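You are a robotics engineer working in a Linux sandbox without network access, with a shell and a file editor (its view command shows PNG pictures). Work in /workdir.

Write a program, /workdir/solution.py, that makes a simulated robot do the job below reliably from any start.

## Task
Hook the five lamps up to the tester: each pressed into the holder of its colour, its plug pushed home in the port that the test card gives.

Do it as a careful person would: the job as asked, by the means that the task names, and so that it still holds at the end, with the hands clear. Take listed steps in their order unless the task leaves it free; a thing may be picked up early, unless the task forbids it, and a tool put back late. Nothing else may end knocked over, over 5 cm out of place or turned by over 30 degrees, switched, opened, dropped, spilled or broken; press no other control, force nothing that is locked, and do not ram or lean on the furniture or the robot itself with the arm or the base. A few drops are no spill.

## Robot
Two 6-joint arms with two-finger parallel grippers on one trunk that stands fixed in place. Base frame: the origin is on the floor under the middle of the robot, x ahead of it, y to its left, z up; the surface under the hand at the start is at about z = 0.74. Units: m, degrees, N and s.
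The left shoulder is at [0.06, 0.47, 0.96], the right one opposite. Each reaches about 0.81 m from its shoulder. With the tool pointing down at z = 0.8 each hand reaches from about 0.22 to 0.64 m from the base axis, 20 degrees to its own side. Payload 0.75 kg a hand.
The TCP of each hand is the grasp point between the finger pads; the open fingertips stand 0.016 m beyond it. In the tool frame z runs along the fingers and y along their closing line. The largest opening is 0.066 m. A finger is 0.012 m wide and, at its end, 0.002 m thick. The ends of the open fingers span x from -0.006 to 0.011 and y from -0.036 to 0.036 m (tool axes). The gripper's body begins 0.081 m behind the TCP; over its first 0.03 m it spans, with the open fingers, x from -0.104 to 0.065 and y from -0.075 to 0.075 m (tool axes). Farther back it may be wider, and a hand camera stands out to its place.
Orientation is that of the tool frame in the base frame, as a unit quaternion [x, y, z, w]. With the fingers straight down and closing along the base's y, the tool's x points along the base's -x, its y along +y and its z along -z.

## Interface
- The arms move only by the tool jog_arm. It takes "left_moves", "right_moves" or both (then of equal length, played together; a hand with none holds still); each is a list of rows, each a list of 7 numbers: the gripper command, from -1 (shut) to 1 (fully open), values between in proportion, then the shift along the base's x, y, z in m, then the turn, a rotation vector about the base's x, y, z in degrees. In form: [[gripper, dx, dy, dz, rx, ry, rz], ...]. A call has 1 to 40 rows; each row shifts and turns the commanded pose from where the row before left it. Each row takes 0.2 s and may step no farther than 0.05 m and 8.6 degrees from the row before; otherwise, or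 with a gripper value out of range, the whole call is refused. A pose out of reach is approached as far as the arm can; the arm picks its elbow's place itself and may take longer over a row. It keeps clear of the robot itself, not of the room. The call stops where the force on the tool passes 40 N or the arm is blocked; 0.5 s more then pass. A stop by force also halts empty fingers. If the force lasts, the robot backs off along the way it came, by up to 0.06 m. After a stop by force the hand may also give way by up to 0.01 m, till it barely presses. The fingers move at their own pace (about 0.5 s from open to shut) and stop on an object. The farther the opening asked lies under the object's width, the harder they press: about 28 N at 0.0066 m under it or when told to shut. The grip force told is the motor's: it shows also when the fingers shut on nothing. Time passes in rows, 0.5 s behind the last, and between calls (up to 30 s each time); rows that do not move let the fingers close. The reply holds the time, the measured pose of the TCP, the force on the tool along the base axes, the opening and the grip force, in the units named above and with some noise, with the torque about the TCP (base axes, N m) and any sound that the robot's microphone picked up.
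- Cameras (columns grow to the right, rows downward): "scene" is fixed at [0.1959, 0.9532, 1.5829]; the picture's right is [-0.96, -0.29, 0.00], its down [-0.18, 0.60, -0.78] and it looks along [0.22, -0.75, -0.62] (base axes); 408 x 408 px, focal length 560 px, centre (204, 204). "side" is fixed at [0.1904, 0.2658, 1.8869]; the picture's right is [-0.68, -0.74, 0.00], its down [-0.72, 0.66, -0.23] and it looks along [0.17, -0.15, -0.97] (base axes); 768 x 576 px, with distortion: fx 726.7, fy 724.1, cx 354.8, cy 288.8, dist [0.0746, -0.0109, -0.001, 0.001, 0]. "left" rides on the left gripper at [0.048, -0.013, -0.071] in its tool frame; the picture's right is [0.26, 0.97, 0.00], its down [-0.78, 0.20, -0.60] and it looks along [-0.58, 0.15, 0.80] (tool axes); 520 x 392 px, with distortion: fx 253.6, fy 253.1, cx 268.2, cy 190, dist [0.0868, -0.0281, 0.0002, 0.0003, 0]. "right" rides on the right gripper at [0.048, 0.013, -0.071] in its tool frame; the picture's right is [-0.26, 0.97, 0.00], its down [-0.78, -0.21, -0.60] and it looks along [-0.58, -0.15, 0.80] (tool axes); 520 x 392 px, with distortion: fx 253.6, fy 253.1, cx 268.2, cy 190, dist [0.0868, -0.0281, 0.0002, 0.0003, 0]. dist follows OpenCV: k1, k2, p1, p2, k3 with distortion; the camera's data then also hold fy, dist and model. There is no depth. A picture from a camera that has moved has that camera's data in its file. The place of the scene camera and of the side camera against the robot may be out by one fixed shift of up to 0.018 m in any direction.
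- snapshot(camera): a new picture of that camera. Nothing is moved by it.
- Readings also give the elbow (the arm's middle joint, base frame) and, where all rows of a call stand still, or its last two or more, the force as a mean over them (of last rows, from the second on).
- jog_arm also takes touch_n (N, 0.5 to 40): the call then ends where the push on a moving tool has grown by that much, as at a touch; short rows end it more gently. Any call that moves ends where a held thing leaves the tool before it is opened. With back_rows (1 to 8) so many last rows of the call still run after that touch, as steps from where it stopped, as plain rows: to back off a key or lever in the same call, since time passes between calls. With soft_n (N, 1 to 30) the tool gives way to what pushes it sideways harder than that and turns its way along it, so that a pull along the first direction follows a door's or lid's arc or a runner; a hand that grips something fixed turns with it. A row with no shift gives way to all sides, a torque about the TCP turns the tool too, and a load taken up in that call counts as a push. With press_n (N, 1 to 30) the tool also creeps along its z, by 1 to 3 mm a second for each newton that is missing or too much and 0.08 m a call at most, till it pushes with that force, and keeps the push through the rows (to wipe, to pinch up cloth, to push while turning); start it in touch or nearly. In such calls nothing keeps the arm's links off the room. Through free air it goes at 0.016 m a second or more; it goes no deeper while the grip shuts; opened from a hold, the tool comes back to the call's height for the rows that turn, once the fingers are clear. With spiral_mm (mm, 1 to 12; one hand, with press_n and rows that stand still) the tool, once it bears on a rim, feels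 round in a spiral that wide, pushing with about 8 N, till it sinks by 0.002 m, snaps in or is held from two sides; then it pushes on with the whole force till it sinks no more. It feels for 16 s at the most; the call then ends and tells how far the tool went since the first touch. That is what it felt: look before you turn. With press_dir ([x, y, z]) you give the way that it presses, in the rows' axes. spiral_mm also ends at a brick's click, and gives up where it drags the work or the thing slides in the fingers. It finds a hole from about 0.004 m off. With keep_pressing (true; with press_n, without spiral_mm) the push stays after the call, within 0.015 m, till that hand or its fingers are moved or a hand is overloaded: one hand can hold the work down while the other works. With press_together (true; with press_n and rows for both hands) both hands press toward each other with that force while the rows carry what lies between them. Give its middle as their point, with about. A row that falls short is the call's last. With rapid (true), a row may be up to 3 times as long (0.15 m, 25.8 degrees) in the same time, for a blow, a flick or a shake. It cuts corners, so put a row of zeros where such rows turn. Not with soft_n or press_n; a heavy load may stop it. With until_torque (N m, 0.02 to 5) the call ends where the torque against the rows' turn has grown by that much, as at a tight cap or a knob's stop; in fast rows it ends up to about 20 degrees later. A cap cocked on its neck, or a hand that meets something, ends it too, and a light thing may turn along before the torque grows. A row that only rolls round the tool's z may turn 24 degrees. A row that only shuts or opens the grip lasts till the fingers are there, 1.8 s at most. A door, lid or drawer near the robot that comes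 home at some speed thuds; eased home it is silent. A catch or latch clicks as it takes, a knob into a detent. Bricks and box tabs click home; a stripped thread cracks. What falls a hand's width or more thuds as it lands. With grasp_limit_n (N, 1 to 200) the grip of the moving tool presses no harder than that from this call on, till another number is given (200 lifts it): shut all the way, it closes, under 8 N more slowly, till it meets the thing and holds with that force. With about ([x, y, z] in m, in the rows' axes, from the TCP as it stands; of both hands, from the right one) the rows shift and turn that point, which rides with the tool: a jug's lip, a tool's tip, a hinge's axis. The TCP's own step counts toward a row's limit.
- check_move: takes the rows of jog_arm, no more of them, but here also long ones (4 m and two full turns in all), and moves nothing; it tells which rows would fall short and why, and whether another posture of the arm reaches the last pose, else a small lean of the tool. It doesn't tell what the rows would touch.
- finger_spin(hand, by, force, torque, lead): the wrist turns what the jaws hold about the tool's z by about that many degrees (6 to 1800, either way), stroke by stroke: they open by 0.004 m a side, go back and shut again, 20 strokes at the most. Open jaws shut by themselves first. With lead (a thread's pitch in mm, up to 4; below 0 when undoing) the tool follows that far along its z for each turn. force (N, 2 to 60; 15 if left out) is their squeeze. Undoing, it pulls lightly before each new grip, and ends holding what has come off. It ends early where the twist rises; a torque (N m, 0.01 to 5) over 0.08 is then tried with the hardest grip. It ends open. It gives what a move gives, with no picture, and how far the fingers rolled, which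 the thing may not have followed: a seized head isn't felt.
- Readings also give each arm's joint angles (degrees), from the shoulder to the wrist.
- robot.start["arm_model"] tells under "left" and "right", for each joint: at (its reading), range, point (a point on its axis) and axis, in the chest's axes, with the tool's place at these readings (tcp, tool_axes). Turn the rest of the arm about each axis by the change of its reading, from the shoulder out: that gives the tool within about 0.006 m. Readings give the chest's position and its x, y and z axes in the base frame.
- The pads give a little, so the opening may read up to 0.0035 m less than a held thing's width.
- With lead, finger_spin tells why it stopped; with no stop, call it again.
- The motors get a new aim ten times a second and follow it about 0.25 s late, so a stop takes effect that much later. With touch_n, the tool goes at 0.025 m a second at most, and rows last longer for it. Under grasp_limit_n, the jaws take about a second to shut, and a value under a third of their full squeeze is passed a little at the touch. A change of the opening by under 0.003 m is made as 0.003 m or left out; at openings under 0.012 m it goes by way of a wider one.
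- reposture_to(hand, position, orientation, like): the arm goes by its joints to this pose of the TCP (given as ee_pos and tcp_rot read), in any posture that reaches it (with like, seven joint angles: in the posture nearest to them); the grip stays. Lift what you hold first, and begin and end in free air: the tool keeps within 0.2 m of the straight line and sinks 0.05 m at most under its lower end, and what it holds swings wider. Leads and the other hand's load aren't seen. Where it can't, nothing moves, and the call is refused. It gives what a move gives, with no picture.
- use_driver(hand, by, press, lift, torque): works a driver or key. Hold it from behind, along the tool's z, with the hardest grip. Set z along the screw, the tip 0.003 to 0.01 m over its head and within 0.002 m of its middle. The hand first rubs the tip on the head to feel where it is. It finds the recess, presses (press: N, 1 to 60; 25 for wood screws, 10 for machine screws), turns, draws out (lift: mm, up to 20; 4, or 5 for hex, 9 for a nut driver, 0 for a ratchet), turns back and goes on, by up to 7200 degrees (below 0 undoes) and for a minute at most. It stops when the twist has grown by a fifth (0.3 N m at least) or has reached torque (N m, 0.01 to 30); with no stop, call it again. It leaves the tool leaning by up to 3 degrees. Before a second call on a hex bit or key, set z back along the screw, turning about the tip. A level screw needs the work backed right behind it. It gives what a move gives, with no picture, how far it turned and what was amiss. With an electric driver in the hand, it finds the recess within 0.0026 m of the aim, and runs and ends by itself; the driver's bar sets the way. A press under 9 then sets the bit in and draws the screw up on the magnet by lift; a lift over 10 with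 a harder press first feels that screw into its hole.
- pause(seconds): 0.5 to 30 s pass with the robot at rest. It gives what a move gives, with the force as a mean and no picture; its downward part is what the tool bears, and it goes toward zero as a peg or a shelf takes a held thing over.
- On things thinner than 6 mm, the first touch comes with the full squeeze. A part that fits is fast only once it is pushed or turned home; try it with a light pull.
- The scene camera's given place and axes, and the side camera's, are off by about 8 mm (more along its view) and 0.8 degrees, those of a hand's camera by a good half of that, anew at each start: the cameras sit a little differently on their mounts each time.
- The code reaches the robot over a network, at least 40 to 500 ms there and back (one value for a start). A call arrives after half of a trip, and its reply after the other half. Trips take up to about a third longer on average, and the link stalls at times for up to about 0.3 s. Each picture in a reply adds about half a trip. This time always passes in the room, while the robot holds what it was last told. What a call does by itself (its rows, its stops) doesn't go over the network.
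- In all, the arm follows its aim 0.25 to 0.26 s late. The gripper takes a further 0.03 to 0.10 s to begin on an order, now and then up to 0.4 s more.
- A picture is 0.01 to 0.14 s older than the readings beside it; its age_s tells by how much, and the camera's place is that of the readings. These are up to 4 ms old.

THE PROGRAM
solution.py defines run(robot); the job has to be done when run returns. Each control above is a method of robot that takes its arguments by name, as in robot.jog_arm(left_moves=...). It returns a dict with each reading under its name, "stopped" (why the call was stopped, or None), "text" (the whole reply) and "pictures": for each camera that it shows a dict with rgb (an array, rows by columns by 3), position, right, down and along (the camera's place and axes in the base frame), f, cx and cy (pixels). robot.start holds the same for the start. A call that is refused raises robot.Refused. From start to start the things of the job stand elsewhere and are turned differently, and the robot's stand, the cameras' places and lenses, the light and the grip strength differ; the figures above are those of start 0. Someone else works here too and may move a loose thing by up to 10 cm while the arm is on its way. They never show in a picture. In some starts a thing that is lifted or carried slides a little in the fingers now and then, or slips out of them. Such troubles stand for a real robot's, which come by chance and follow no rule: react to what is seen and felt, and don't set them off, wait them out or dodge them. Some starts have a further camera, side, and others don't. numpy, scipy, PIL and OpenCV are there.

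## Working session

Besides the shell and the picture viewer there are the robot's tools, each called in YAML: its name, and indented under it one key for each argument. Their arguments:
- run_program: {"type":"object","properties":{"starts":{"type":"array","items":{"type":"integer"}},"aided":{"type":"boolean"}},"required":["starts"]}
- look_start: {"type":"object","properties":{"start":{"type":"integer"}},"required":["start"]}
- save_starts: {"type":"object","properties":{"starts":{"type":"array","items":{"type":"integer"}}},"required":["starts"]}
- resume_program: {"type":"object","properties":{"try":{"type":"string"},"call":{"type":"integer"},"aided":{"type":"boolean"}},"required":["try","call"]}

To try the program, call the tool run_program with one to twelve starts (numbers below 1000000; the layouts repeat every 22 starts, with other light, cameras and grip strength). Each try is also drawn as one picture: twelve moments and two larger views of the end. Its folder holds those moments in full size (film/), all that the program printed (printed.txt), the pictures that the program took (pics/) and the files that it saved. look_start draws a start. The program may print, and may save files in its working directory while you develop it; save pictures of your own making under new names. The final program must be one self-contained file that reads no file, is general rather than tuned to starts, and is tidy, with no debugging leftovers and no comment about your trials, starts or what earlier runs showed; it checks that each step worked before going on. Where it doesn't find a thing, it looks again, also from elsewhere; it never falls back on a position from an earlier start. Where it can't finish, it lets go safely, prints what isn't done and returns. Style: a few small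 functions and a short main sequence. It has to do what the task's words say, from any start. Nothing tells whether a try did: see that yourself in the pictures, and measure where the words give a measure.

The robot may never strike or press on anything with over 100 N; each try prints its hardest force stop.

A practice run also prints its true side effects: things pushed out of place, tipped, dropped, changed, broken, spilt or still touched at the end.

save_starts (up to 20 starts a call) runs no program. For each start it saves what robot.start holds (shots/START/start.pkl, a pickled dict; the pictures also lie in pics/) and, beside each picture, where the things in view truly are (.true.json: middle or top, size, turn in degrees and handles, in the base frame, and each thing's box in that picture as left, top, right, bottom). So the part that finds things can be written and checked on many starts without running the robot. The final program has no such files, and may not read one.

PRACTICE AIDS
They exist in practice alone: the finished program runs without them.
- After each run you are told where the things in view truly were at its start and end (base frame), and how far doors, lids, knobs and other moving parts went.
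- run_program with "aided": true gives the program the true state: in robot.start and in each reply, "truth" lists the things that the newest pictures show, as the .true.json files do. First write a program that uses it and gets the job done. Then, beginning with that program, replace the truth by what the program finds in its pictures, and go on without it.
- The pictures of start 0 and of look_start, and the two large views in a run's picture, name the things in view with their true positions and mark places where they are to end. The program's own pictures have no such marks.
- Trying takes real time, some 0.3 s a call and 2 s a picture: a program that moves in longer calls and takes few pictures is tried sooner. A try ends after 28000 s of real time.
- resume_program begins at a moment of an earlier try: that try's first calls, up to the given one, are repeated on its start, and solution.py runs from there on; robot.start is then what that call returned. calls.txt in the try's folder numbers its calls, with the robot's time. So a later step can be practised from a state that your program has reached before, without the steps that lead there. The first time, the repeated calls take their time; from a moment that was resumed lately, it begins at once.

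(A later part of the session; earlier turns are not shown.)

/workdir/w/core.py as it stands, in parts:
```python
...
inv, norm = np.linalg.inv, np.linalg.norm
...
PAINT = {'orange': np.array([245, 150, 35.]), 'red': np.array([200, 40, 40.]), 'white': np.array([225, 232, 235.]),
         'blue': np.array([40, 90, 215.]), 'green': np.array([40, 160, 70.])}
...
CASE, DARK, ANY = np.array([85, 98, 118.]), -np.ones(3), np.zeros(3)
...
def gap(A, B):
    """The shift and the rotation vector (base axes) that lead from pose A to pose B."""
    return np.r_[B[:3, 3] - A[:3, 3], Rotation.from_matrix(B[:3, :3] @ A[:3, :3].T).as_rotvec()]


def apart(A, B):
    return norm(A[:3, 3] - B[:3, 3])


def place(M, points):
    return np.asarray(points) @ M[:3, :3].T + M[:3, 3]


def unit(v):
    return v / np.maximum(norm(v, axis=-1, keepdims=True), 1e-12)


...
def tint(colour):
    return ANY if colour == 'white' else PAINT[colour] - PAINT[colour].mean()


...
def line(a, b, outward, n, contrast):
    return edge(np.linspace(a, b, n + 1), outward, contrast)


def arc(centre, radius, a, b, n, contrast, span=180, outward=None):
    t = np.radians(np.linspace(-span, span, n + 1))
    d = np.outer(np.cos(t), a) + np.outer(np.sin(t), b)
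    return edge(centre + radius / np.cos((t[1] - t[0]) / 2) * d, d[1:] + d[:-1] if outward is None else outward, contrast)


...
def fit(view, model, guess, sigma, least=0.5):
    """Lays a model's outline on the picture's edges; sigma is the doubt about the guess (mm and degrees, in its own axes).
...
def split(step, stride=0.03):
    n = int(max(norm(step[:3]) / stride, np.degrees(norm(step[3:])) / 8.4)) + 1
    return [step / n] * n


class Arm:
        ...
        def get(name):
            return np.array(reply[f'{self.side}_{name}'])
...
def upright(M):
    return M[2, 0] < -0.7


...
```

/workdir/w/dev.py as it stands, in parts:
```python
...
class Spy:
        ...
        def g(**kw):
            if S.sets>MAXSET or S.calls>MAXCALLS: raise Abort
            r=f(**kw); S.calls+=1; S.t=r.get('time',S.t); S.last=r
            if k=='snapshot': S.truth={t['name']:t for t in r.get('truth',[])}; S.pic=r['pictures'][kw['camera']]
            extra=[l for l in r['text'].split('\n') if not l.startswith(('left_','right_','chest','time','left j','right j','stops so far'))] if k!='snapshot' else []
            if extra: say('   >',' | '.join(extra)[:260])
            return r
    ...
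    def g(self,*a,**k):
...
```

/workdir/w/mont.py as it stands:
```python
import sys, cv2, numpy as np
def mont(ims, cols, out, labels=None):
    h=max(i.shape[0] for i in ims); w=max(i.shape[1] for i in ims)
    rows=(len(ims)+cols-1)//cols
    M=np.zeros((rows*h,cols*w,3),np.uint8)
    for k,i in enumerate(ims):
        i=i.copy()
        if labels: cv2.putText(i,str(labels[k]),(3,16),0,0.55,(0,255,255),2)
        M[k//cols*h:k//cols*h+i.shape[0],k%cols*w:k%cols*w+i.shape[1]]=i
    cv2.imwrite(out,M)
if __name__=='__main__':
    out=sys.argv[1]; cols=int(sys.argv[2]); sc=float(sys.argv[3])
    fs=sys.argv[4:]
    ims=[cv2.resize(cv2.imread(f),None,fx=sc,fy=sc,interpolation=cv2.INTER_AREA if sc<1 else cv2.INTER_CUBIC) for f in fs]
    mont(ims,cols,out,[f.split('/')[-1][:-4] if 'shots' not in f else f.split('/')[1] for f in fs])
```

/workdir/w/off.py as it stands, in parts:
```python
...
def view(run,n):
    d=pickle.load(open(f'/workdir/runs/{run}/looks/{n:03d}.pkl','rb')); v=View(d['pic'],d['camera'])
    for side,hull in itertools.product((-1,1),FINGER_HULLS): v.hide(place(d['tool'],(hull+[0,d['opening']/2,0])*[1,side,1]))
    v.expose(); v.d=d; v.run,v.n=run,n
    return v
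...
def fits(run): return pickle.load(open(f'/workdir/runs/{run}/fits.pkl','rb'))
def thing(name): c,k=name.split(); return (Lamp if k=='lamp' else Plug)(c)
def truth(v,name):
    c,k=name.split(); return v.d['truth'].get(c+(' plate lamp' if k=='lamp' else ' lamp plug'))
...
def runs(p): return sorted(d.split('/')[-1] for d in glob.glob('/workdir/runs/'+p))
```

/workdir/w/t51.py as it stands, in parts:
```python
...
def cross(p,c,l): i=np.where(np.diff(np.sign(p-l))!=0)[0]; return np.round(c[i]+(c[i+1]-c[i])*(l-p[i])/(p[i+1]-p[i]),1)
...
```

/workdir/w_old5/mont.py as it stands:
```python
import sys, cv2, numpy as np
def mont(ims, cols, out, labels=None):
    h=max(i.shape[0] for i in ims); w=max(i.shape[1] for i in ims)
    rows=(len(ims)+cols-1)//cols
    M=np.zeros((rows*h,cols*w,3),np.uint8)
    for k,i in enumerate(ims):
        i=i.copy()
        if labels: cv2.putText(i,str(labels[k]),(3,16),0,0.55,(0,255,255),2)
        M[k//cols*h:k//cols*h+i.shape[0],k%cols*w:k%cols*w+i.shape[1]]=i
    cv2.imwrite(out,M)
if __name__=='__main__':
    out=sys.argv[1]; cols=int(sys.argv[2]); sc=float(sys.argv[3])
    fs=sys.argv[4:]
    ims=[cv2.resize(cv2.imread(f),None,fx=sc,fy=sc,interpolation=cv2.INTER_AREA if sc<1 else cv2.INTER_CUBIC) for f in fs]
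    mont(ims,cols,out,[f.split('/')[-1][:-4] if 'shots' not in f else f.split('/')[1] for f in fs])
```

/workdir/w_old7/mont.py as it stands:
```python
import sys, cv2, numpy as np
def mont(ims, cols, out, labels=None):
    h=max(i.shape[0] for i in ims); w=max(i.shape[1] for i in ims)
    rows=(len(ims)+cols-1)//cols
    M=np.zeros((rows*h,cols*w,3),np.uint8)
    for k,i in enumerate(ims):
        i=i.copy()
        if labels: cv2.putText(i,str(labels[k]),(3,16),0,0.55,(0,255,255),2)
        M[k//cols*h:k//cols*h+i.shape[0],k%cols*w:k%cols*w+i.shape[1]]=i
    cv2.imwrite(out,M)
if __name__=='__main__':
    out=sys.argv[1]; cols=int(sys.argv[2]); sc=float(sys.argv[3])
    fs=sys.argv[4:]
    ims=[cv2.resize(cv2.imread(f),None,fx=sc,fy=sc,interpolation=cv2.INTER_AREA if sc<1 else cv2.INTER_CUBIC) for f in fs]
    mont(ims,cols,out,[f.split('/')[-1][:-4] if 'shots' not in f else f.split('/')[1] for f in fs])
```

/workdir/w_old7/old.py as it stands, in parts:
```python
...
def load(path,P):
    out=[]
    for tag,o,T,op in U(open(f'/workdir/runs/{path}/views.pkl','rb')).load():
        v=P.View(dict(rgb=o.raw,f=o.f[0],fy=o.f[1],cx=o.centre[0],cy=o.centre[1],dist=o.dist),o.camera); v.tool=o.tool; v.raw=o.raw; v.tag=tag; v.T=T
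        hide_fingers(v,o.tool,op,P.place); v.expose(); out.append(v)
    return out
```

```bash
cd /workdir/w; cat lk.py lz.py ls.py lg.py off.py t49.py; cat ed.py
```

```text
"""lk.py RUN scale cols n n n -> m2.png"""
import sys,glob,cv2; sys.path.insert(0,'/workdir/w')
from mont import mont
d=glob.glob('/workdir/runs/'+sys.argv[1])[0]; sc=float(sys.argv[2])/2
mont([cv2.resize(cv2.imread(f'{d}/looks/{int(n):03d}.jpg'),None,fx=sc,fy=sc,interpolation=cv2.INTER_AREA) for n in sys.argv[4:]],int(sys.argv[3]),'/workdir/w/m2.png',sys.argv[4:])
"""lz.py RUN zoom x0 y0 x1 y1 cols n n n -> m2.png  (raw pictures, cropped; n with suffix o = overlay)"""
import sys,glob,cv2,pickle,numpy as np; sys.path.insert(0,'/workdir/w')
from mont import mont
d=glob.glob('/workdir/runs/'+sys.argv[1])[0]; z=float(sys.argv[2]); x0,y0,x1,y1,c=map(int,sys.argv[3:8]); ims=[]
for n in sys.argv[8:]:
    if n.endswith('o'): im=cv2.resize(cv2.imread(f'{d}/looks/{int(n[:-1]):03d}.jpg')[2*y0:2*y1,2*x0:2*x1],None,fx=z/2,fy=z/2,interpolation=cv2.INTER_CUBIC)
    else:
        im=pickle.load(open(f'{d}/looks/{int(n):03d}.pkl','rb'))['pic']['rgb'][y0:y1,x0:x1,::-1]
        im=cv2.resize((255*(im/255.)**.7).astype(np.uint8),None,fx=z,fy=z,interpolation=cv2.INTER_CUBIC)
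    ims.append(im)
mont(ims,c,'/workdir/w/m2.png',sys.argv[8:])
"""ls.py RUN [from to]: one line per mount"""
import sys,glob,re
for d in sorted(glob.glob('/workdir/runs/'+sys.argv[1])):
  a,b=(int(sys.argv[2]),int(sys.argv[3])) if len(sys.argv)>3 else (0,99999); print('\n##',d[-11:],end=''); n=''; last=None
  for l in open(d+'/log.txt'):
    try: c=int(l[:4])
    except ValueError: print(l.rstrip()); continue
    t=re.sub(' +',' ',l[10:].strip()); o=None
    if t.startswith('#'): n=t.split()[0]
    if not a<=c<=b: continue
    w=t.split()
    if t.startswith('mount ='): o=f'\n{c}{n} {w[2]} {w[3]}:'
    elif t.startswith('approach'): g=re.search(r'goal \((-?\d+),(-?\d+)',t); o=f"{w[2][0].upper()}{float(w[4]):.1f}/{w[6]}"+('>tab' if int(g[1])<-100 else f'>{3-round(int(g[2])/48)}')
    elif t.startswith('push'): o=w[1]+w[2][:-3]
    elif t.startswith('laid'): o='LAID'
    elif t.startswith('poke MISS'): o=n+'miss'
    elif 'stopped in' in t: o=n+'STOP'
    elif 'heard' in t and 'heard: snap' not in t: o=n+t[t.index('heard')+7:][:8].upper()
    elif 'NOT FOUND' in t: o='NOTFOUND'
    elif 'SETBACK' in t: o=n+'!'+' '.join(w[-3:])+';'
    elif 'out of reach' in t: o='body' if 'body' in t else 'reach'; o=None if last==o else o
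    elif t.startswith(('check ->','cpu','Traceback','ABORT','PRINT Not','PRINT All')): o='\n'+str(c)+' '+t
    if o: print(o,end=' '); last=o
"""lg.py RUN [from to [level]]  level 0 key events, 1 + looks & good fits, 2 all"""
import sys,glob,re
for d in sorted(glob.glob('/workdir/runs/'+sys.argv[1])):
  a,b=(int(sys.argv[2]),int(sys.argv[3])) if len(sys.argv)>3 else (0,99999); lv=int(sys.argv[4]) if len(sys.argv)>4 else 0
  n=''
  for l in open(d+'/log.txt'):
    try: c=int(l[:4])
    except ValueError: print(l.rstrip()); continue
    t=re.sub(' +',' ',l[10:].strip())
    if t.startswith('#'): n=t.split()[0]
    if not a<=c<=b or 'joints allow' in t and '|' not in t: continue
    t=re.sub(r"\w+ joints allow[^|]*\|?",'',t)
    t=re.sub(r"stops so far[^|]*\|?",'',t); t=t.replace('(the readings are from after the stop)','').replace('the commanded pose is now the measured one','reset')
    if t.strip()=='>': continue
    if lv<2 and (t.startswith('fit') and 'FAIL' in t and 'tester' not in t): continue
    if lv<2 and t.startswith('shift'): continue
    if lv<1 and (t.startswith(('fit','#','land','plan','see_held','see_seated','pick','find_tester','read_card','survey','recover','mount (done','> heard: snap','order')) or t=='pick' or re.match(r'(find \w+ \w+|press \d+ N)$',t)): continue
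    print(c,n if lv<1 else '',t[:170])
"""offline helpers"""
import sys,glob,pickle,re,time; sys.path.insert(0,'/workdir/w')
import core,dev
from core import *
from dev import mm,ps,draw
from mont import mont
def view(run,n):
    d=pickle.load(open(f'/workdir/runs/{run}/looks/{n:03d}.pkl','rb')); v=View(d['pic'],d['camera'])
    for side,hull in itertools.product((-1,1),FINGER_HULLS): v.hide(place(d['tool'],(hull+[0,d['opening']/2,0])*[1,side,1]))
    v.expose(); v.d=d; v.run,v.n=run,n
    return v
def canvas(v,z=2): return cv2.resize((255*(np.clip(v.d['pic']['rgb']/255.*v.rgb.mean()/v.d['pic']['rgb'].mean(),0,1))**.8).astype(np.uint8)[...,::-1],None,fx=z,fy=z,interpolation=cv2.INTER_CUBIC)
def crop(v,model,M,centre=None,r=55,z=3):
    im=canvas(v,z); 
    if M is not None and model: draw(v,model,M,im,z)
    c=(v.project(M[:3,3] if centre is None else centre)*z).astype(int); im=cv2.copyMakeBorder(im,*[r*z]*4,0); c=np.clip(c,0,[520*z,392*z])
    return im[c[1]:c[1]+2*r*z,c[0]:c[0]+2*r*z]
def fits(run): return pickle.load(open(f'/workdir/runs/{run}/fits.pkl','rb'))
def thing(name): c,k=name.split(); return (Lamp if k=='lamp' else Plug)(c)
def truth(v,name):
    c,k=name.split(); return v.d['truth'].get(c+(' plate lamp' if k=='lamp' else ' lamp plug'))
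def true_tester(v):
    T=v.d['truth'].get('lamp tester'); return T and pose([*T['centre'][:2],TESTER_TOP])@turn('Z',(T['yaw']+180)%180-90)
def runs(p): return sorted(d.split('/')[-1] for d in glob.glob('/workdir/runs/'+p))
import sys,cv2; sys.path.insert(0,'/workdir/w')
from mont import mont
L=[a.split(':') for a in sys.argv[3:]]; sc=float(sys.argv[1])/2
mont([cv2.resize(cv2.imread(f'/workdir/runs/{r}/looks/{int(n):03d}.jpg'),None,fx=sc,fy=sc,interpolation=cv2.INTER_AREA) for r,n in L],int(sys.argv[2]),'/workdir/w/m2.png',[r[-7:]+':'+n for r,n in L])
def edit(p,pairs):
    p='/workdir/w/'+p; s=open(p).read()
    for a,b in pairs:
        if isinstance(a,tuple):
            i=s.index(a[0]); j=s.index(a[1],i); s=s[:i]+b+s[j:]
        else:
            assert s.count(a)==1,(s.count(a),a); s=s.replace(a,b)
    open(p,'w').write(s)
```

```bash
cd /workdir/w; python3 lz.py '033*' 3.5 190 130 340 290 3 2 3 4 6 9 12 && python3 -c "
import cv2; print(cv2.imread('m2.png').shape)"
```

```text
(1120, 1575, 3)
```

View /workdir/w/m2.png

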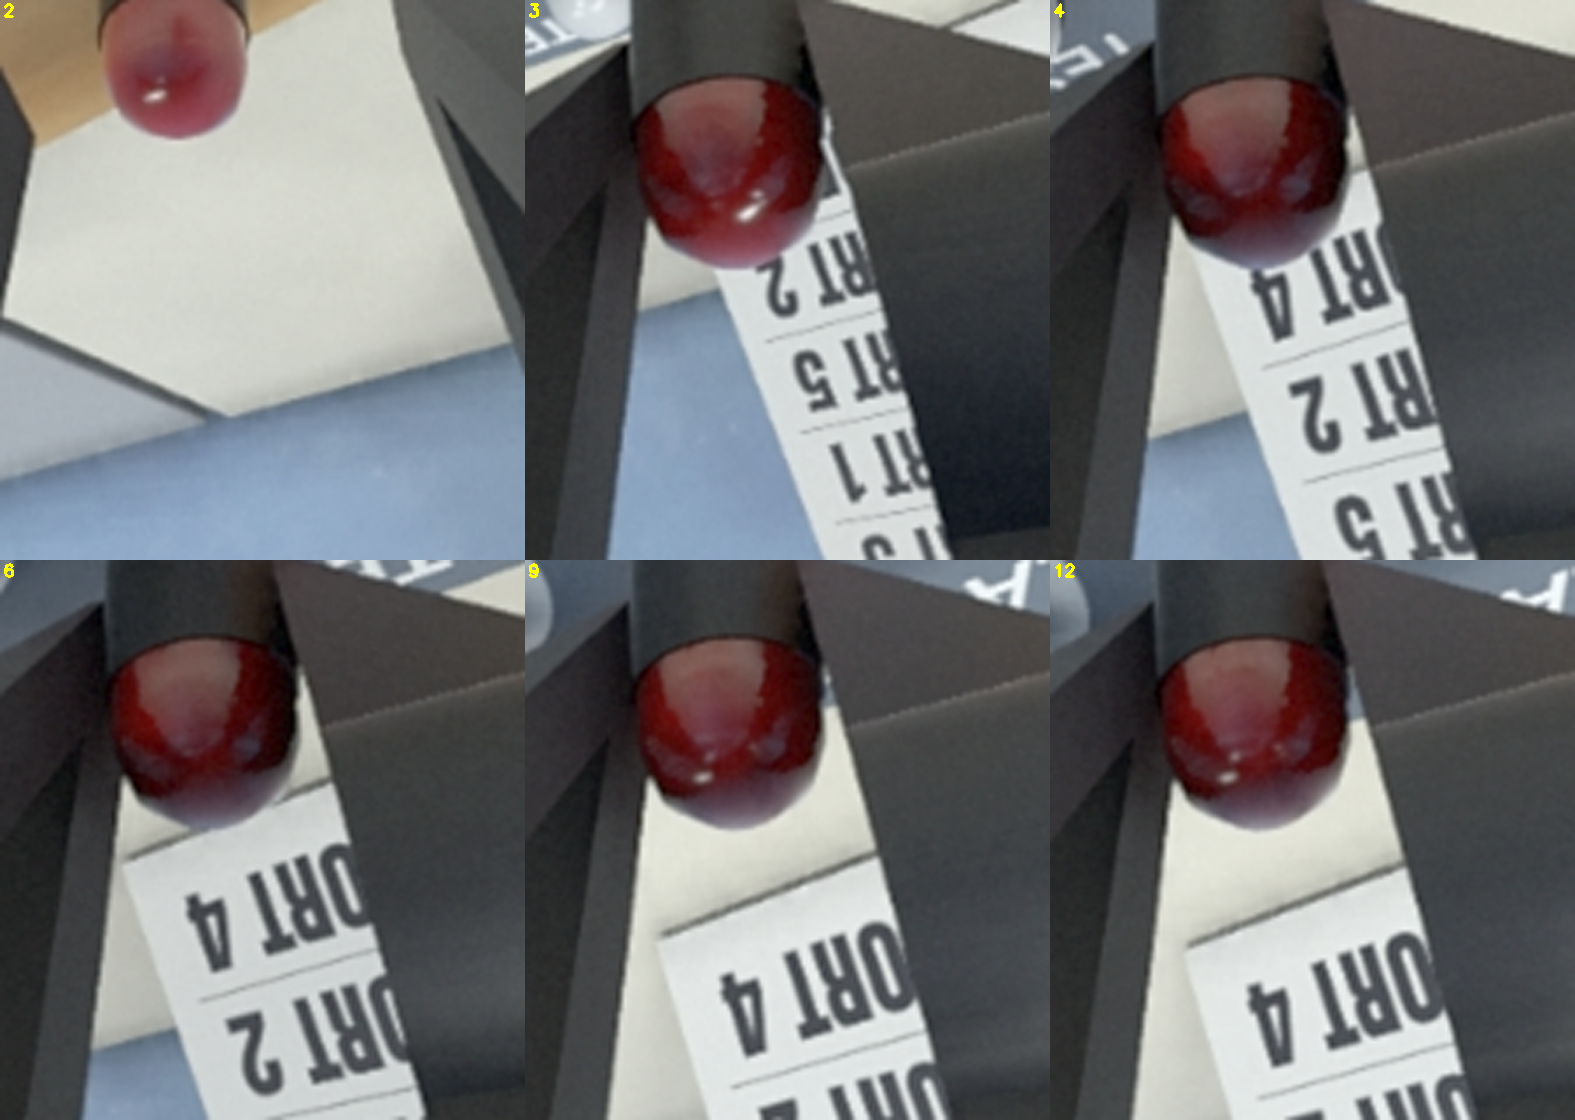

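```bash
cd /workdir/w; python3 lz.py '033*' 3.5 170 50 330 220 3 3 4 9 3o 4o 9o
```

```text
(no output)
```

View /workdir/w/m2.png

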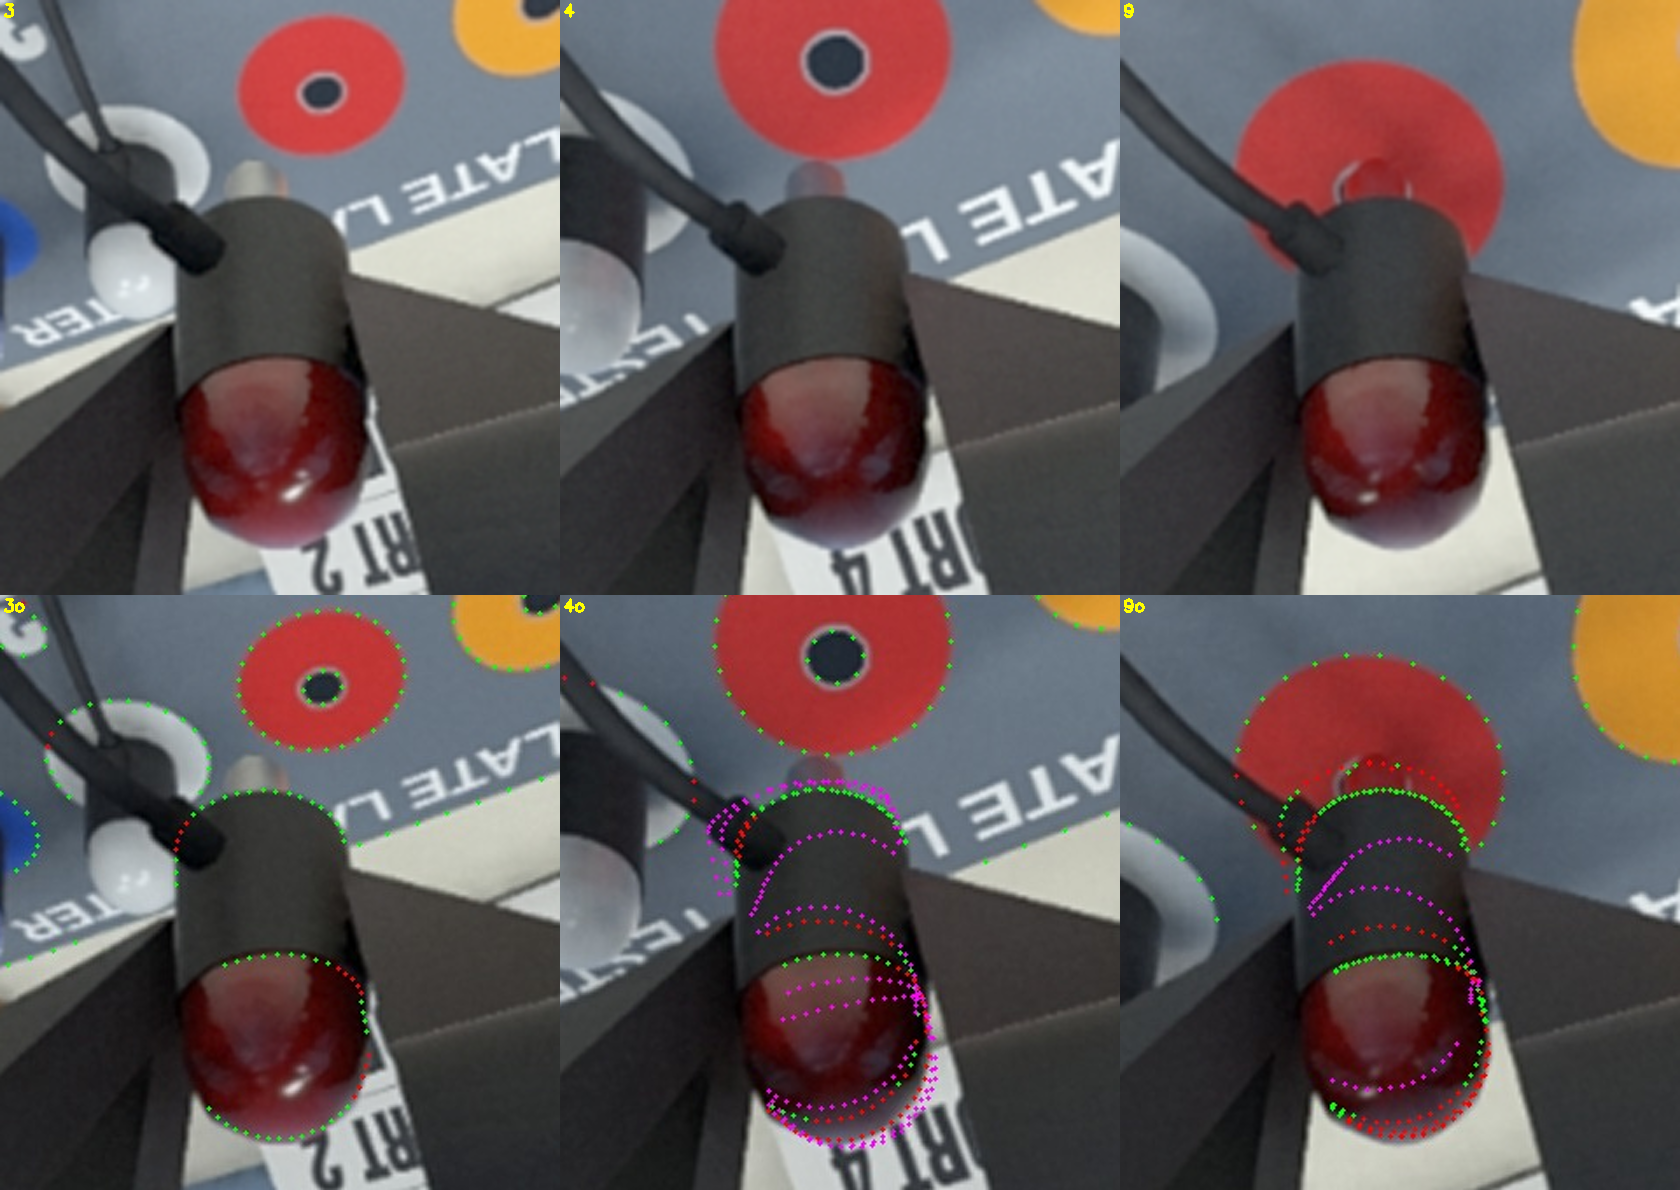

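```bash
cd /workdir/w; cat > t58.py <<'E'
"""dataset of held fits: sequences of looks with the same grip"""
from off import *
D=[]
for run in runs('02[89]*')+runs('03*'):
    try: F=fits(run)
    except Exception as e: print(run,e); continue
    log=open(f'/workdir/runs/{run}/log.txt').read().split('\n')
    seq=0; poked=0; info={}
    for l in log:
        t=l[10:].strip()
        if t.startswith('pick ->'): seq+=1; poked=0
        if t.startswith(('poke','push')): poked+=1
        if t.startswith('#'): info[int(t.split()[0][1:])]=(seq,poked)
    seen=set(); first={}
    for n,nm,guess,sigma,M,share in F:
        if nm[-4:] in('lamp','plug') and sigma[1]==0.4 and n not in seen:
            seen.add(n); d=pickle.load(open(f'/workdir/runs/{run}/looks/{n:03d}.pkl','rb'))
            H=inv(d['tool'])@guess; first.setdefault(info[n][0],H)
            D.append(dict(run=run,n=n,name=nm,seq=info[n][0],poked=info[n][1],H0=first[info[n][0]],H=H))
pickle.dump(D,open('held.pkl','wb'))
from collections import Counter
print(len(D),Counter(d['name'] for d in D),Counter(d['run'] for d in D))
E
python3 t58.py; nproc
```

```text
336 Counter({'white plug': 162, 'red lamp': 34, 'white lamp': 24, 'green lamp': 21, 'orange lamp': 20, 'green plug': 19, 'orange plug': 19, 'blue plug': 15, 'blue lamp': 12, 'red plug': 10}) Counter({'030_start19': 105, '030_start15': 71, '030_start1': 54, '030_start10': 34, '030_start5': 27, '028_start10': 22, '033_start10': 17, '030_start3': 6})
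2
```

```bash
cd /workdir/w; cat > t59.py <<'E'
from off import *
D=pickle.load(open('held.pkl','rb'))
def lamp_model(self,variant):
    def model(eye):
        body, dome, neck, crown = 0.0102, 0.00955, -0.02255 * X, -0.02755 * X
        a = unit(eye * [0, 1, 1]); c=tint(self.colour) if 't' in variant else ANY
        b, half = np.cross(a, X), np.arccos(min(body / norm(eye[1:]), 1))
        parts = [arc(0 * X, body, a, b, 20, DARK, np.degrees(half), a + X), arc(neck, dome, a, b, 20, PAINT[self.colour], np.degrees(half), a + X)]
        for s in (-1, 1):
            d = a * np.cos(half) + s * b * np.sin(half)
            parts += [line(body * d, body * d + neck, d, 12, DARK), line(dome * d + neck, dome * d + crown, d, 4, c)]
        e = eye - crown
        k = min(dome / norm(e), 0.9)
        return np.vstack(parts + [arc(crown + k * k * e, dome * np.sqrt(1 - k * k), np.cross(unit(e), b), b, 24, c, 85)])
    return model
last=None; ims=[]
for d in D:
    if 'lamp' not in d['name']: continue
    v=view(d['run'],d['n']); t=thing(d['name']); G=v.d['tool']@d['H0']; s=''
    for var in ('t','a'):
        M,sh=fit(v,lamp_model(t,var),G,[3,.4,2,1,5,1],0); g=gap(np.eye(4),inv(G)@M); tp=place(inv(G)@M,t.PIN*X)-t.PIN*X
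        s+=f' | {sh:.2f} {tp[0]*1000:4.1f} {tp[2]*1000:4.1f} {np.degrees(g[4]):5.1f}'
    key=(d['run'],d['seq'])
    if key!=last: print(d['run'][-7:],d['name']); last=key
    print(f" {d['n']:3d} {d['poked']}",s)
E
python3 t59.py | head -150
```

```text
start10 white lamp
  13 0  | 0.90  0.9 -0.4   0.2 | 0.90  0.9 -0.4   0.2
  14 0  | 0.90  0.7 -0.4  -0.2 | 0.90  0.7 -0.4  -0.2
  15 0  | 0.86  0.9 -0.8   0.8 | 0.86  0.9 -0.8   0.8
start10 white lamp
  18 0  | 0.84 -0.9  3.8  -2.9 | 0.84 -0.9  3.8  -2.9
  19 0  | 0.86 -0.5  4.1  -2.9 | 0.86 -0.5  4.1  -2.9
  20 0  | 0.85 -0.5  4.1  -2.9 | 0.85 -0.5  4.1  -2.9
_start1 white lamp
  12 0  | 0.83  1.4 -0.4  -0.1 | 0.83  1.4 -0.4  -0.1
  13 0  | 0.79  1.4 -0.7   0.1 | 0.79  1.4 -0.7   0.1
  14 0  | 0.75  1.2 -0.6  -0.4 | 0.75  1.2 -0.6  -0.4
_start1 green lamp
  46 0  | 0.57 -0.5 -0.4   0.1 | 0.80 -1.1 -0.7  -0.4
  47 0  | 0.56 -0.4 -0.5   0.3 | 0.81 -1.1 -0.8  -0.3
  48 0  | 0.51 -0.6 -0.5  -0.0 | 0.86 -1.2 -0.8  -0.6
  49 1  | 0.54 -0.2  0.1   0.2 | 0.84 -1.1 -0.4  -0.8
  50 1  | 0.51 -0.2 -0.0   0.3 | 0.85 -1.1 -0.5  -0.7
  51 1  | 0.52 -0.4  0.0  -0.2 | 0.81 -1.1 -0.3  -0.8
_start1 green lamp
  54 0  | 0.73 -0.7  1.8  -1.0 | 0.86 -1.3  1.5  -2.1
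  55 0  | 0.69 -0.9  1.7  -1.5 | 0.83 -1.2  1.5  -2.1
  56 0  | 0.72 -0.8  1.9  -1.7 | 0.83 -1.1  1.8  -2.3
_start1 blue lamp
  66 0  | 0.76 -1.1  2.7  -1.3 | 0.83 -1.1  2.7  -1.4
  67 0  | 0.78 -0.8  2.8  -1.2 | 0.87 -1.0  2.6  -1.3
  68 0  | 0.79 -0.7  2.9  -1.2 | 0.86 -1.1  2.7  -1.5
_start1 red lamp
  78 0  | 0.76 -0.7  1.6   0.5 | 0.81 -1.7  1.0  -1.0
  79 0  | 0.74 -1.1  1.6  -0.5 | 0.86 -1.9  1.1  -1.6
  80 0  | 0.70 -1.1  1.6  -0.4 | 0.83 -1.7  1.2  -1.2
  81 0  | 0.71 -1.2  1.6  -0.9 | 0.79 -1.6  1.4  -1.3
_start1 orange lamp
  95 0  | 0.81  0.3 -1.2   1.9 | 0.85 -0.5 -1.5   0.7
  96 0  | 0.60 -1.2 -1.7  -0.6 | 0.83 -0.8 -1.5  -0.0
  97 0  | 0.74 -0.6 -1.3   0.0 | 0.87 -0.9 -1.5  -0.3
start10 white lamp
  13 0  | 0.86  0.8  0.8  -1.1 | 0.86  0.8  0.8  -1.1
  14 0  | 0.86  0.7  0.4  -0.8 | 0.86  0.7  0.4  -0.8
  15 0  | 0.89  0.8  0.5  -0.8 | 0.89  0.8  0.5  -0.8
start10 white lamp
  18 0  | 0.83 -0.8  4.8  -3.2 | 0.83 -0.8  4.8  -3.2
  19 0  | 0.84 -0.8  4.9  -3.3 | 0.84 -0.8  4.9  -3.3
  20 0  | 0.81 -0.6  5.1  -3.3 | 0.81 -0.6  5.1  -3.3
start10 green lamp
  34 0  | 0.83  0.6 -0.6   0.4 | 0.80  0.1 -0.9  -0.6
  35 0  | 0.84  0.7 -0.5   0.4 | 0.84  0.0 -0.9  -0.9
  36 0  | 0.83  0.7 -0.4   0.3 | 0.81  0.9 -0.4   0.6
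start10 green lamp
  39 0  | 0.49 -3.3  2.2  -1.0 | 0.71 -3.3  2.2  -0.8
  40 0  | 0.64 -3.0  2.5  -0.9 | 0.67 -2.9  2.5  -0.7
  41 0  | 0.66 -3.2  2.3  -1.0 | 0.77 -2.2  2.9  -0.0
start10 blue lamp
  51 0  | 0.80 -0.6  0.5  -1.2 | 0.83 -0.5  0.6  -1.1
  52 0  | 0.82 -0.6  0.6  -1.2 | 0.88 -0.6  0.6  -1.2
  53 0  | 0.80 -0.5  0.5  -1.0 | 0.85 -0.5  0.5  -1.0
start10 red lamp
  63 0  | 0.74 -1.3  2.6  -0.6 | 0.76 -2.5  2.0  -1.6
  64 0  | 0.53 -0.9  3.0  -0.4 | 0.77 -2.3  2.3  -1.7
  65 0  | 0.43 -1.6  2.6  -1.1 | 0.74 -2.3  2.3  -1.7
  66 0  | 0.41 -1.0 -3.8   7.8 | 0.55 -3.0 -4.0   4.9
  67 0  | 0.78 -1.4  2.3   0.0 | 0.78 -2.6  1.7  -1.1
  68 1  | 0.52 -1.8  2.0  -0.2 | 0.82 -2.7  1.5  -1.0
  69 1  | 0.47 -1.7  2.2  -0.2 | 0.78 -2.5  1.8  -1.0
  70 1  | 0.53 -1.4  2.6  -0.4 | 0.73 -1.9  2.3  -0.8
  71 1  | 0.76 -1.6  0.8   2.5 | 0.79 -2.9  0.2   1.2
  72 1  | 0.51 -2.0  0.7   2.0 | 0.85 -2.5  0.4   1.5
start15 red lamp
  14 0  | 0.70  0.6 -1.7   1.3 | 0.79  0.2 -1.8   0.3
  15 0  | 0.79  0.6 -1.1   0.4 | 0.81  0.4 -1.1  -0.2
  16 0  | 0.80  0.7 -0.9   0.5 | 0.84  0.2 -0.9  -1.1
start15 orange lamp
  31 0  | 0.86  0.6  0.2   0.9 | 0.87 -0.8 -0.5  -0.6
  32 0  | 0.59  2.6  3.9  -6.8 | 0.88  1.8  3.4  -7.5
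  33 0  | 0.63  2.9  4.1  -6.6 | 0.86  1.9  3.5  -7.3
start15 white lamp
  43 0  | 0.85 -0.1  1.5  -0.6 | 0.85 -0.1  1.5  -0.6
  44 0  | 0.88  0.3  1.7  -0.1 | 0.88  0.3  1.7  -0.1
  45 0  | 0.88  0.2  1.6  -0.2 | 0.88  0.2  1.6  -0.2
start15 green lamp
 109 0  | 0.72 -0.4  0.3   0.1 | 0.78 -0.6  0.2  -0.5
 110 0  | 0.70 -0.2  0.4   0.4 | 0.79 -0.3  0.4  -0.5
 111 0  | 0.75 -0.2  0.9  -0.1 | 0.89 -0.5  1.2  -1.6
start15 blue lamp
 125 0  | 0.82  1.9 -1.6   0.7 | 0.82  1.4 -1.8  -0.1
 126 0  | 0.85  2.0 -1.5   0.6 | 0.82  1.7 -1.6   0.3
 127 0  | 0.81  2.0 -1.5   0.6 | 0.79  1.7 -1.6   0.2
start19 orange lamp
  10 0  | 0.78  0.1  1.7   0.1 | 0.80 -0.5  1.4  -0.7
  11 0  | 0.82 -0.0  1.7  -0.2 | 0.82 -0.8  1.3  -1.1
  12 0  | 0.82 -0.0  1.8  -0.3 | 0.88 -0.4  1.5  -0.8
  13 1  | 0.74  0.0  1.8   0.1 | 0.80 -0.7  1.5  -0.8
  14 1  | 0.80 -0.4  1.6  -0.5 | 0.78 -0.6  1.5  -0.8
  15 1  | 0.75 -0.3  1.7  -0.3 | 0.80 -0.5  1.5  -0.7
start19 white lamp
  25 0  | 0.87  0.0  1.0  -1.2 | 0.87  0.0  1.0  -1.2
  26 0  | 0.87  0.1  0.8  -1.1 | 0.87  0.1  0.8  -1.1
  27 0  | 0.87  0.1  1.1  -1.0 | 0.87  0.1  1.1  -1.0
_start3 blue lamp
  10 0  | 0.81  0.0  0.6  -0.6 | 0.86 -0.1  0.6  -0.7
  11 0  | 0.75  0.4  0.8  -0.3 | 0.85 -0.1  0.6  -0.8
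  12 0  | 0.75  0.4  0.8  -0.2 | 0.86 -0.2  0.6  -0.9
_start5 orange lamp
  27 0  | 0.61  0.2 -0.3  -0.0 | 0.83 -0.5 -0.6  -0.8
  28 0  | 0.51  0.7  0.1   0.2 | 0.86 -0.3 -0.4  -0.8
  29 0  | 0.57  0.4 -0.1  -0.0 | 0.84 -0.3 -0.4  -0.7
  30 0  | 0.59  1.4  0.7   0.5 | 0.84 -0.2 -0.2  -0.9
  31 0  | 0.56  0.4 -0.0  -0.2 | 0.83 -0.2 -0.3  -0.8
  32 1  | 0.57  0.6 -0.6   1.4 | 0.83 -0.1 -0.9   0.6
  33 1  | 0.53  1.4  0.0   2.0 | 0.84 -0.3 -1.0   0.4
  34 1  | 0.58  0.2 -0.8   1.1 | 0.84 -0.2 -1.0   0.7
_start5 white lamp
  44 0  | 0.86  1.7  0.5  -0.0 | 0.86  1.7  0.5  -0.0
  45 0  | 0.87  1.9  0.5  -0.5 | 0.87  1.9  0.5  -0.5
  46 0  | 0.81  1.6  0.5  -0.9 | 0.81  1.6  0.5  -0.9
_start5 green lamp
  59 0  | 0.75  1.1  0.6  -2.4 | 0.78  1.0  0.5  -2.6
  60 0  | 0.73  1.2  0.4  -2.1 | 0.75  1.0  0.4  -2.9
  61 0  | 0.77  1.1  0.4  -2.3 | 0.83  1.0  0.3  -2.8
start10 red lamp
   3 0  | 0.71 -1.7  2.2  -1.0 | 0.77 -2.9  1.6  -2.0
   4 0  | 0.44 -2.2  2.0  -1.5 | 0.77 -2.8  1.7  -2.0
   5 0  | 0.52 -1.6  2.5  -1.4 | 0.76 -2.6  2.1  -2.4
   6 0  | 0.51 -1.1  2.6  -0.4 | 0.77 -2.5  1.8  -1.6
   7 1  | 0.51 -1.3  2.4  -0.5 | 0.76 -2.7  1.7  -1.7
   8 1  | 0.47 -1.6  2.2  -0.8 | 0.79 -2.8  1.7  -1.8
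   9 1  | 0.50 -0.8  2.8  -0.2 | 0.77 -2.7  1.7  -1.8
  10 2  | 0.54 -0.7  2.7   0.2 | 0.78 -2.9  1.5  -1.6
  11 2  | 0.48 -1.6  2.3  -0.7 | 0.77 -2.8  1.6  -1.7
  12 2  | 0.54 -0.8  2.8  -0.2 | 0.76 -2.8  1.7  -1.9
  13 3  | 0.57 -0.5  2.7   0.4 | 0.78 -2.8  1.5  -1.5
  14 3  | 0.45 -2.0  1.9  -0.7 | 0.72 -3.0  1.4  -1.6
  15 3  | 0.45 -2.1  1.8  -0.8 | 0.78 -2.8  1.5  -1.5
  16 3  | 0.58 -1.5 -4.6   8.0 | 0.58 -3.5 -4.9   5.3
  17 3  | 0.74 -1.8  1.6   0.1 | 0.74 -2.8  1.1  -0.9
  18 3  | 0.47 -1.9  1.7  -0.2 | 0.78 -2.8  1.2  -1.0
  19 4  | 0.43 -3.7 -3.1   5.2 | 0.49 -0.7  0.5   1.9
```

```bash
cd /workdir/w; cat > t60.py <<'E'
from off import *
exec(open('t59.py').read().split('last=None')[0].split('\n',2)[2])
rows=[]
for run in runs('030*')+runs('033*'):
    for n,nm,guess,sigma,M,share in fits(run):
        if nm.endswith('lamp') and sigma[1]!=0.4:
            v=view(run,n); t=thing(nm); T=truth(v,nm)
            if T is None: continue
            r=[]
            for var in 'ta':
                M,sh=fit(v,lamp_model(t,var),guess,sigma,0); r.append((M,sh))
            true=norm(np.cross(unit(place(guess,[-.012,0,0])-v.eye),np.array(T['centre'])-v.eye))<0.03 and upright(guess)==(T.get('tilt',0)<45)
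            rows.append((run,n,nm,true,norm(guess[:3,3]-v.eye),r[0][1],r[1][1],apart(r[0][0],r[1][0])*1000,sigma[0]))
pickle.dump(rows,open('rows.pkl','wb'))
for true in (True,False):
  for lo,hi in ((0,.15),(.15,.22),(.22,1)):
    A=np.array([r[5:8] for r in rows if r[3]==true and lo<r[4]<=hi and 'white' not in r[2]])
    if len(A): print(true,lo,len(A),'t',np.percentile(A[:,0],[10,50,90]),'a',np.percentile(A[:,1],[10,50,90]),'d',np.percentile(A[:,2],[50,90]))
E
time python3 t60.py
```

```text
Traceback (most recent call last):
  File "/workdir/w/t60.py", line 13, in <module>
    rows.append((run,n,nm,true,norm(guess[:3,3]-v.eye),r[0][1],r[1][1],apart(r[0][0],r[1][0])*1000,sigma[0]))
                                                                       ~~~~~^^^^^^^^^^^^^^^^^
  File "/workdir/w/core.py", line 52, in apart
    return norm(A[:3, 3] - B[:3, 3])
                ~^^^^^^^
TypeError: 'NoneType' object is not subscriptable

real	0m29.400s
user	0m27.157s
sys	0m1.130s
```

```bash
cd /workdir; sed -n 131,260p runs/033*/log.txt | grep -v 'FAIL$' | cut -c1-150
```

```text
  61   757     fit red lamp 0.49 (486,-122,814 h154 e-62) d[0.5 0.3 1.9 0.0 -3.9 -0.3] 
  61   757  see_held -> [-1.4 0.4 -2.7 -0.2 8.1 0.8]
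  61   757    fit tester 0.83 (484,-165,794 h-10 e-3) d[1.9 3.8 4.4 -0.0 -0.0 0.2] 
  62   761  land -> off [-0.2 0.3 0.2 0.3 -0.4 -0.0]
  63   761  #17 look right [ 494. -122.  845.] [ 48.  40.  76. -32.  55.  85.]
  63   761     fit red lamp 0.72 (498,-122,819 h9 e-86) d[-1.2 -0.2 4.1 0.0 -8.1 -0.6] 
  63   761  see_held -> [-1.9 0.3 1.5 -0.2 -0.1 0.3]
  63   761    fit tester 0.89 (481,-169,788 h-10 e-3) d[-2.3 -4.9 -5.9 0.0 0.0 -0.1] 
  64   764  land -> off [0.2 -0.3 0.2 0.0 0.2 0.2]
  65   764  #18 look right [ 489. -125.  838.] [ 45.  40.  76. -22.  55.  78.]
  65   764     fit red lamp 0.44 (490,-123,812 h115 e-85) d[-0.3 0.1 -0.1 -0.0 -0.5 0.0] 
  65   764     fit red lamp 0.45 (490,-123,812 h116 e-85) d[-0.7 0.0 -4.0 -0.0 13.5 -0.1] 
  65   764     fit red lamp 0.56 (491,-124,813 h-4 e-76) d[-2.6 0.2 -6.5 0.1 11.1 0.9] 
  65   764  see_held -> [-3.2 0.4 2.6 -0.3 -17.0 1.1]
  65   764    fit tester 0.86 (482,-169,790 h-10 e-3) d[0.8 0.9 2.1 -0.1 -0.1 -0.1] 
  66   768  land -> off [-0.0 0.1 1.2 -0.1 -0.2 -0.0]
  72   778  poke MISS (-3.5 0.6 -1.6) (-0.1 -0.2 5.9) q45,63 slip -3,-17
  75   782  #19 look right [ 470. -116.  914.] [42. 38. 60. -3. 78. 62.]
  75   782   !! SETBACK the red lamp does not show in the fingers
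  75   782  PRINT the red lamp does not show in the fingers; trying again
  75   782  recover 
  76   785   set_down 
  78   788    #20 look right [ 273. -178.  915.] [ 58.   2. 117. -10.  54.  64.]
  78   788      fit tester 0.69 (478,-182,784 h-11 e-3) d[-1.3 -13.5 -4.8 -1.3 0.1 -0.8] 
  81   797    land -> off [0.6 -0.4 0.4 0.0 0.6 0.2]
  81   797   set_down -> (307,-104,754 h135 e-86)
  83   799  find red lamp
  85   802   #21 look right [239. -97. 936.] [ 68.  11. 100.  -9.  64.  72.]
  85   802     fit tester 0.95 (468,-182,776 h-11 e-4) d[-9.3 -2.7 -8.3 -0.5 0.6 0.6] 
  85   802     fit red lamp 0.91 (294,-115,746 h-150 e5) d[-3.3 -2.7 -4.6 -0.2 -4.8 -6.1] 
  85   802  find -> (294,-115,746 h-150 e5) true [0.323, -0.111, 0.751] tilt 90
  85   802   plan -> right cost 2.67 angle 180 rolls -180,-180 goal (-140,-80,-44 h-50 e0)
  87   810   #22 look right [ 313. -100.  852.] [54. 29. 90.  3. 65. 23.]
  87   810     fit tester 0.92 (478,-179,785 h-11 e-3) d[9.0 4.7 9.7 0.7 -1.1 -0.4] 
  87   810     fit red lamp 0.79 (306,-111,749 h-147 e2) d[-1.2 -2.1 -1.6 -0.0 -1.7 -3.4] 
  87   810  approach -> right cost 0.78 angle 180 rolls -180,-180 goal (-140,-80,-44 h-50 e0)
  88   814   land -> off [-4.2 2.2 -1.1 -0.3 -0.3 0.1]
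  89   814   #23 look right [ 328. -102.  792.] [54. 35. 92.  1. 55. 20.]
  89   814     fit red lamp 0.74 (311,-112,749 h-150 e1) d[-2.8 3.8 0.3 -0.0 0.5 -2.4] 
  90   816   land -> off [-0.7 0.8 0.2 0.1 -0.0 0.0]
  91   818  pick -> opening 0.0197 off [-0.1 -0.0 0.6 0.0 0.0 0.0]
  92   820  set_down 
  94   823   #24 look right [ 260. -221.  901.] [ 57.  -3. 126. -12.  50.  64.]
  94   823     fit tester 0.81 (482,-185,785 h-11 e-3) d[5.5 -5.0 -0.1 -0.4 0.3 0.4] 
  96   833   land -> off [-0.8 0.7 1.4 0.3 -1.0 -0.5]
  96   833  set_down -> (323,-154,749 h-61 e-4)
  98   836   plan -> right cost 0.88 angle 140 rolls -180,10 goal (0,48,2 h0 e-90)
 100   840   #25 look right [293. -83. 844.] [ 71.  42.  74. -27.  88. -43.]
 100   840     fit tester 0.91 (473,-185,775 h-9 e-3) d[-9.2 -1.8 -10.7 0.4 -0.0 1.2] 
 100   840     fit red lamp 0.89 (291,-160,741 h-88 e-2) d[-3.6 -3.8 -9.8 0.1 2.4 -4.1] 
 102   845   #26 look right [286. -86. 829.] [ 66.  48.  64. -14.  97. -24.]
 102   845     fit tester 0.84 (474,-182,779 h-9 e-2) d[0.7 3.0 4.3 0.1 -0.6 0.4] 
 102   845     fit red lamp 0.91 (293,-159,742 h-89 e0) d[2.0 2.2 -8.3 0.0 -0.3 7.2] 
 102   845  approach -> right cost 1.41 angle 145 rolls -180,10 goal (0,48,2 h0 e-90)
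 104   851   land -> off [-0.6 -0.4 -0.7 1.0 -0.9 0.1]
 105   851   #27 look right [ 293. -115.  779.] [ 64.  52.  70. -15.  92. -24.]
 105   851     fit red lamp 0.88 (296,-161,745 h-89 e0) d[2.0 3.4 2.6 -0.0 0.1 -0.1] 
 108   858   land -> off [-1.0 4.2 -9.9 1.0 -0.8 0.1]
 108   858   !! SETBACK the fingers did not get round the red lamp
 108   858  PRINT the fingers did not get round the red lamp; trying again
 108   858  recover 
 109   860  find red lamp
 111   865   #28 look right [ 228. -158.  933.] [ 68.   3. 112. -12.  63.  73.]
 111   865     fit tester 0.94 (471,-185,778 h-10 e-4) d[-2.5 -2.7 -0.8 -0.6 1.3 -1.0] 
 111   865     fit red lamp 0.87 (290,-158,745 h-90 e-0) d[-1.1 4.9 -5.0 0.0 0.1 6.2] 
 111   865  find -> (290,-158,745 h-90 e-0) true [0.308, -0.149, 0.751] tilt 90
 111   865   plan -> right cost 1.38 angle 145 rolls -180,10 goal (0,48,2 h0 e-90)
 113   872   #29 look right [287. -81. 833.] [ 65.  52.  58. -13. 102. -24.]
 113   872     fit tester 0.82 (475,-181,779 h-9 e-2) d[3.0 4.1 0.6 0.5 -1.3 1.2] 
 113   872     fit red lamp 0.90 (294,-159,741 h-88 e0) d[1.9 2.9 -9.2 0.0 -0.3 7.6] 
 113   872  approach -> right cost 1.42 angle 145 rolls -180,10 goal (0,48,2 h0 e-90)
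 115   878   land -> off [-0.2 -0.1 0.2 1.1 -0.8 0.3]
 116   878   #30 look right [ 293. -115.  778.] [ 64.  52.  70. -15.  91. -24.]
 116   878     fit red lamp 0.90 (296,-161,745 h-89 e0) d[2.1 2.8 3.2 -0.0 -0.1 -0.7] 
 119   886   land -> off [0.1 4.5 -11.6 0.8 -0.7 -0.5]
 119   886   !! SETBACK the fingers did not get round the red lamp
 119   886  PRINT the fingers did not get round the red lamp; trying again
 119   886  recover 
 120   887  find red lamp
 122   892   #31 look right [ 227. -156.  933.] [ 68.   3. 112. -12.  64.  73.]
 122   892     fit tester 0.95 (471,-185,778 h-10 e-4) d[-3.6 -4.3 -1.0 -0.5 1.3 -1.1] 
 122   892     fit red lamp 0.88 (289,-159,745 h-90 e0) d[-2.9 6.1 -5.4 0.0 -0.2 6.1] 
 122   892     fit red lamp 0.49 (287,-149,762 h-13 e-5) d[3.3 -2.3 11.2 -0.4 5.5 10.9] 
 122   892  find -> (289,-159,745 h-90 e0) true [0.308, -0.149, 0.751] tilt 90
 122   892   plan -> right cost 1.39 angle 145 rolls -180,10 goal (0,48,2 h0 e-90)
 124   899   #32 look right [285. -81. 835.] [ 66.  52.  58. -13. 103. -24.]
 124   899     fit tester 0.81 (475,-181,779 h-9 e-3) d[3.7 4.2 1.0 0.1 -1.2 0.7] 
 124   899     fit red lamp 0.90 (294,-159,742 h-88 e1) d[1.6 2.8 -8.3 0.0 -0.9 7.5] 
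 124   899  approach -> right cost 1.46 angle 150 rolls -180,10 goal (0,48,2 h0 e-90)
 127   908   land -> off [-0.9 -2.3 -2.4 -0.5 -0.0 -0.0]
 128   908   #33 look right [ 294. -115.  783.] [ 63.  47.  76. -14.  84. -24.]
 128   908     fit red lamp 0.87 (296,-160,746 h-89 e0) d[1.5 2.7 3.3 -0.0 0.6 -0.9] 
 131   915   land -> off [-0.3 5.5 -11.5 0.0 0.1 -0.9]
 131   915   !! SETBACK the fingers did not get round the red lamp
 131   915  PRINT the fingers did not get round the red lamp; trying again
 131   915  recover 
 132   916  find red lamp
 134   921   #34 look right [ 228. -153.  940.] [ 68.   3. 110. -13.  65.  74.]
 134   921     fit tester 0.95 (470,-184,777 h-10 e-4) d[-4.6 -3.5 -1.7 -0.1 1.1 -0.6] 
 134   921     fit red lamp 0.91 (289,-158,744 h-90 e0) d[-1.4 5.4 -6.2 0.0 -0.1 6.2] 
 134   921  find -> (289,-158,744 h-90 e0) true [0.308, -0.149, 0.751] tilt 90
 134   921   plan -> right cost 1.39 angle 145 rolls -180,10 goal (0,48,2 h0 e-90)
 136   927   #35 look right [284. -78. 832.] [ 66.  52.  58. -13. 103. -24.]
 136   927     fit tester 0.86 (475,-181,779 h-9 e-3) d[4.4 3.4 1.7 0.1 -1.1 0.6] 
 136   927     fit red lamp 0.89 (294,-159,742 h-88 e-0) d[1.8 2.9 -8.6 -0.0 0.0 8.0] 
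 136   927  approach -> right cost 1.39 angle 145 rolls -180,10 goal (0,48,2 h0 e-90)
 138   934   land -> off [0.0 -0.7 -0.6 0.0 -0.3 -0.3]
 139   934   #36 look right [ 292. -115.  779.] [ 64.  51.  72. -16.  89. -24.]
```

```bash
cd /workdir/w; python3 lk.py '033*' 1.1 3 19 24 26 27 28 39; sed -i 's/apart(r\[0\]\[0\],r\[1\]\[0\])\*1000/(apart(r[0][0],r[1][0])*1000 if r[0][0] is not None and r[1][0] is not None else 99)/' t60.py; python3 t60.py
```

```text
True 0 24 t [0.838 0.906 0.931] a [0.891 0.911 0.928] d [0.414 1.109]
True 0.15 51 t [0.406 0.911 0.932] a [0.455 0.901 0.931] d [0.828 1.814]
True 0.22 36 t [0.866 0.901 0.921] a [0.865 0.908 0.936] d [0.887 2.159]
False 0.15 31 t [0.297 0.366 0.426] a [0.347 0.494 0.614] d [ 2.627 10.949]
False 0.22 112 t [0.288 0.416 0.603] a [0.317 0.441 0.564] d [ 2.009 10.24 ]
```

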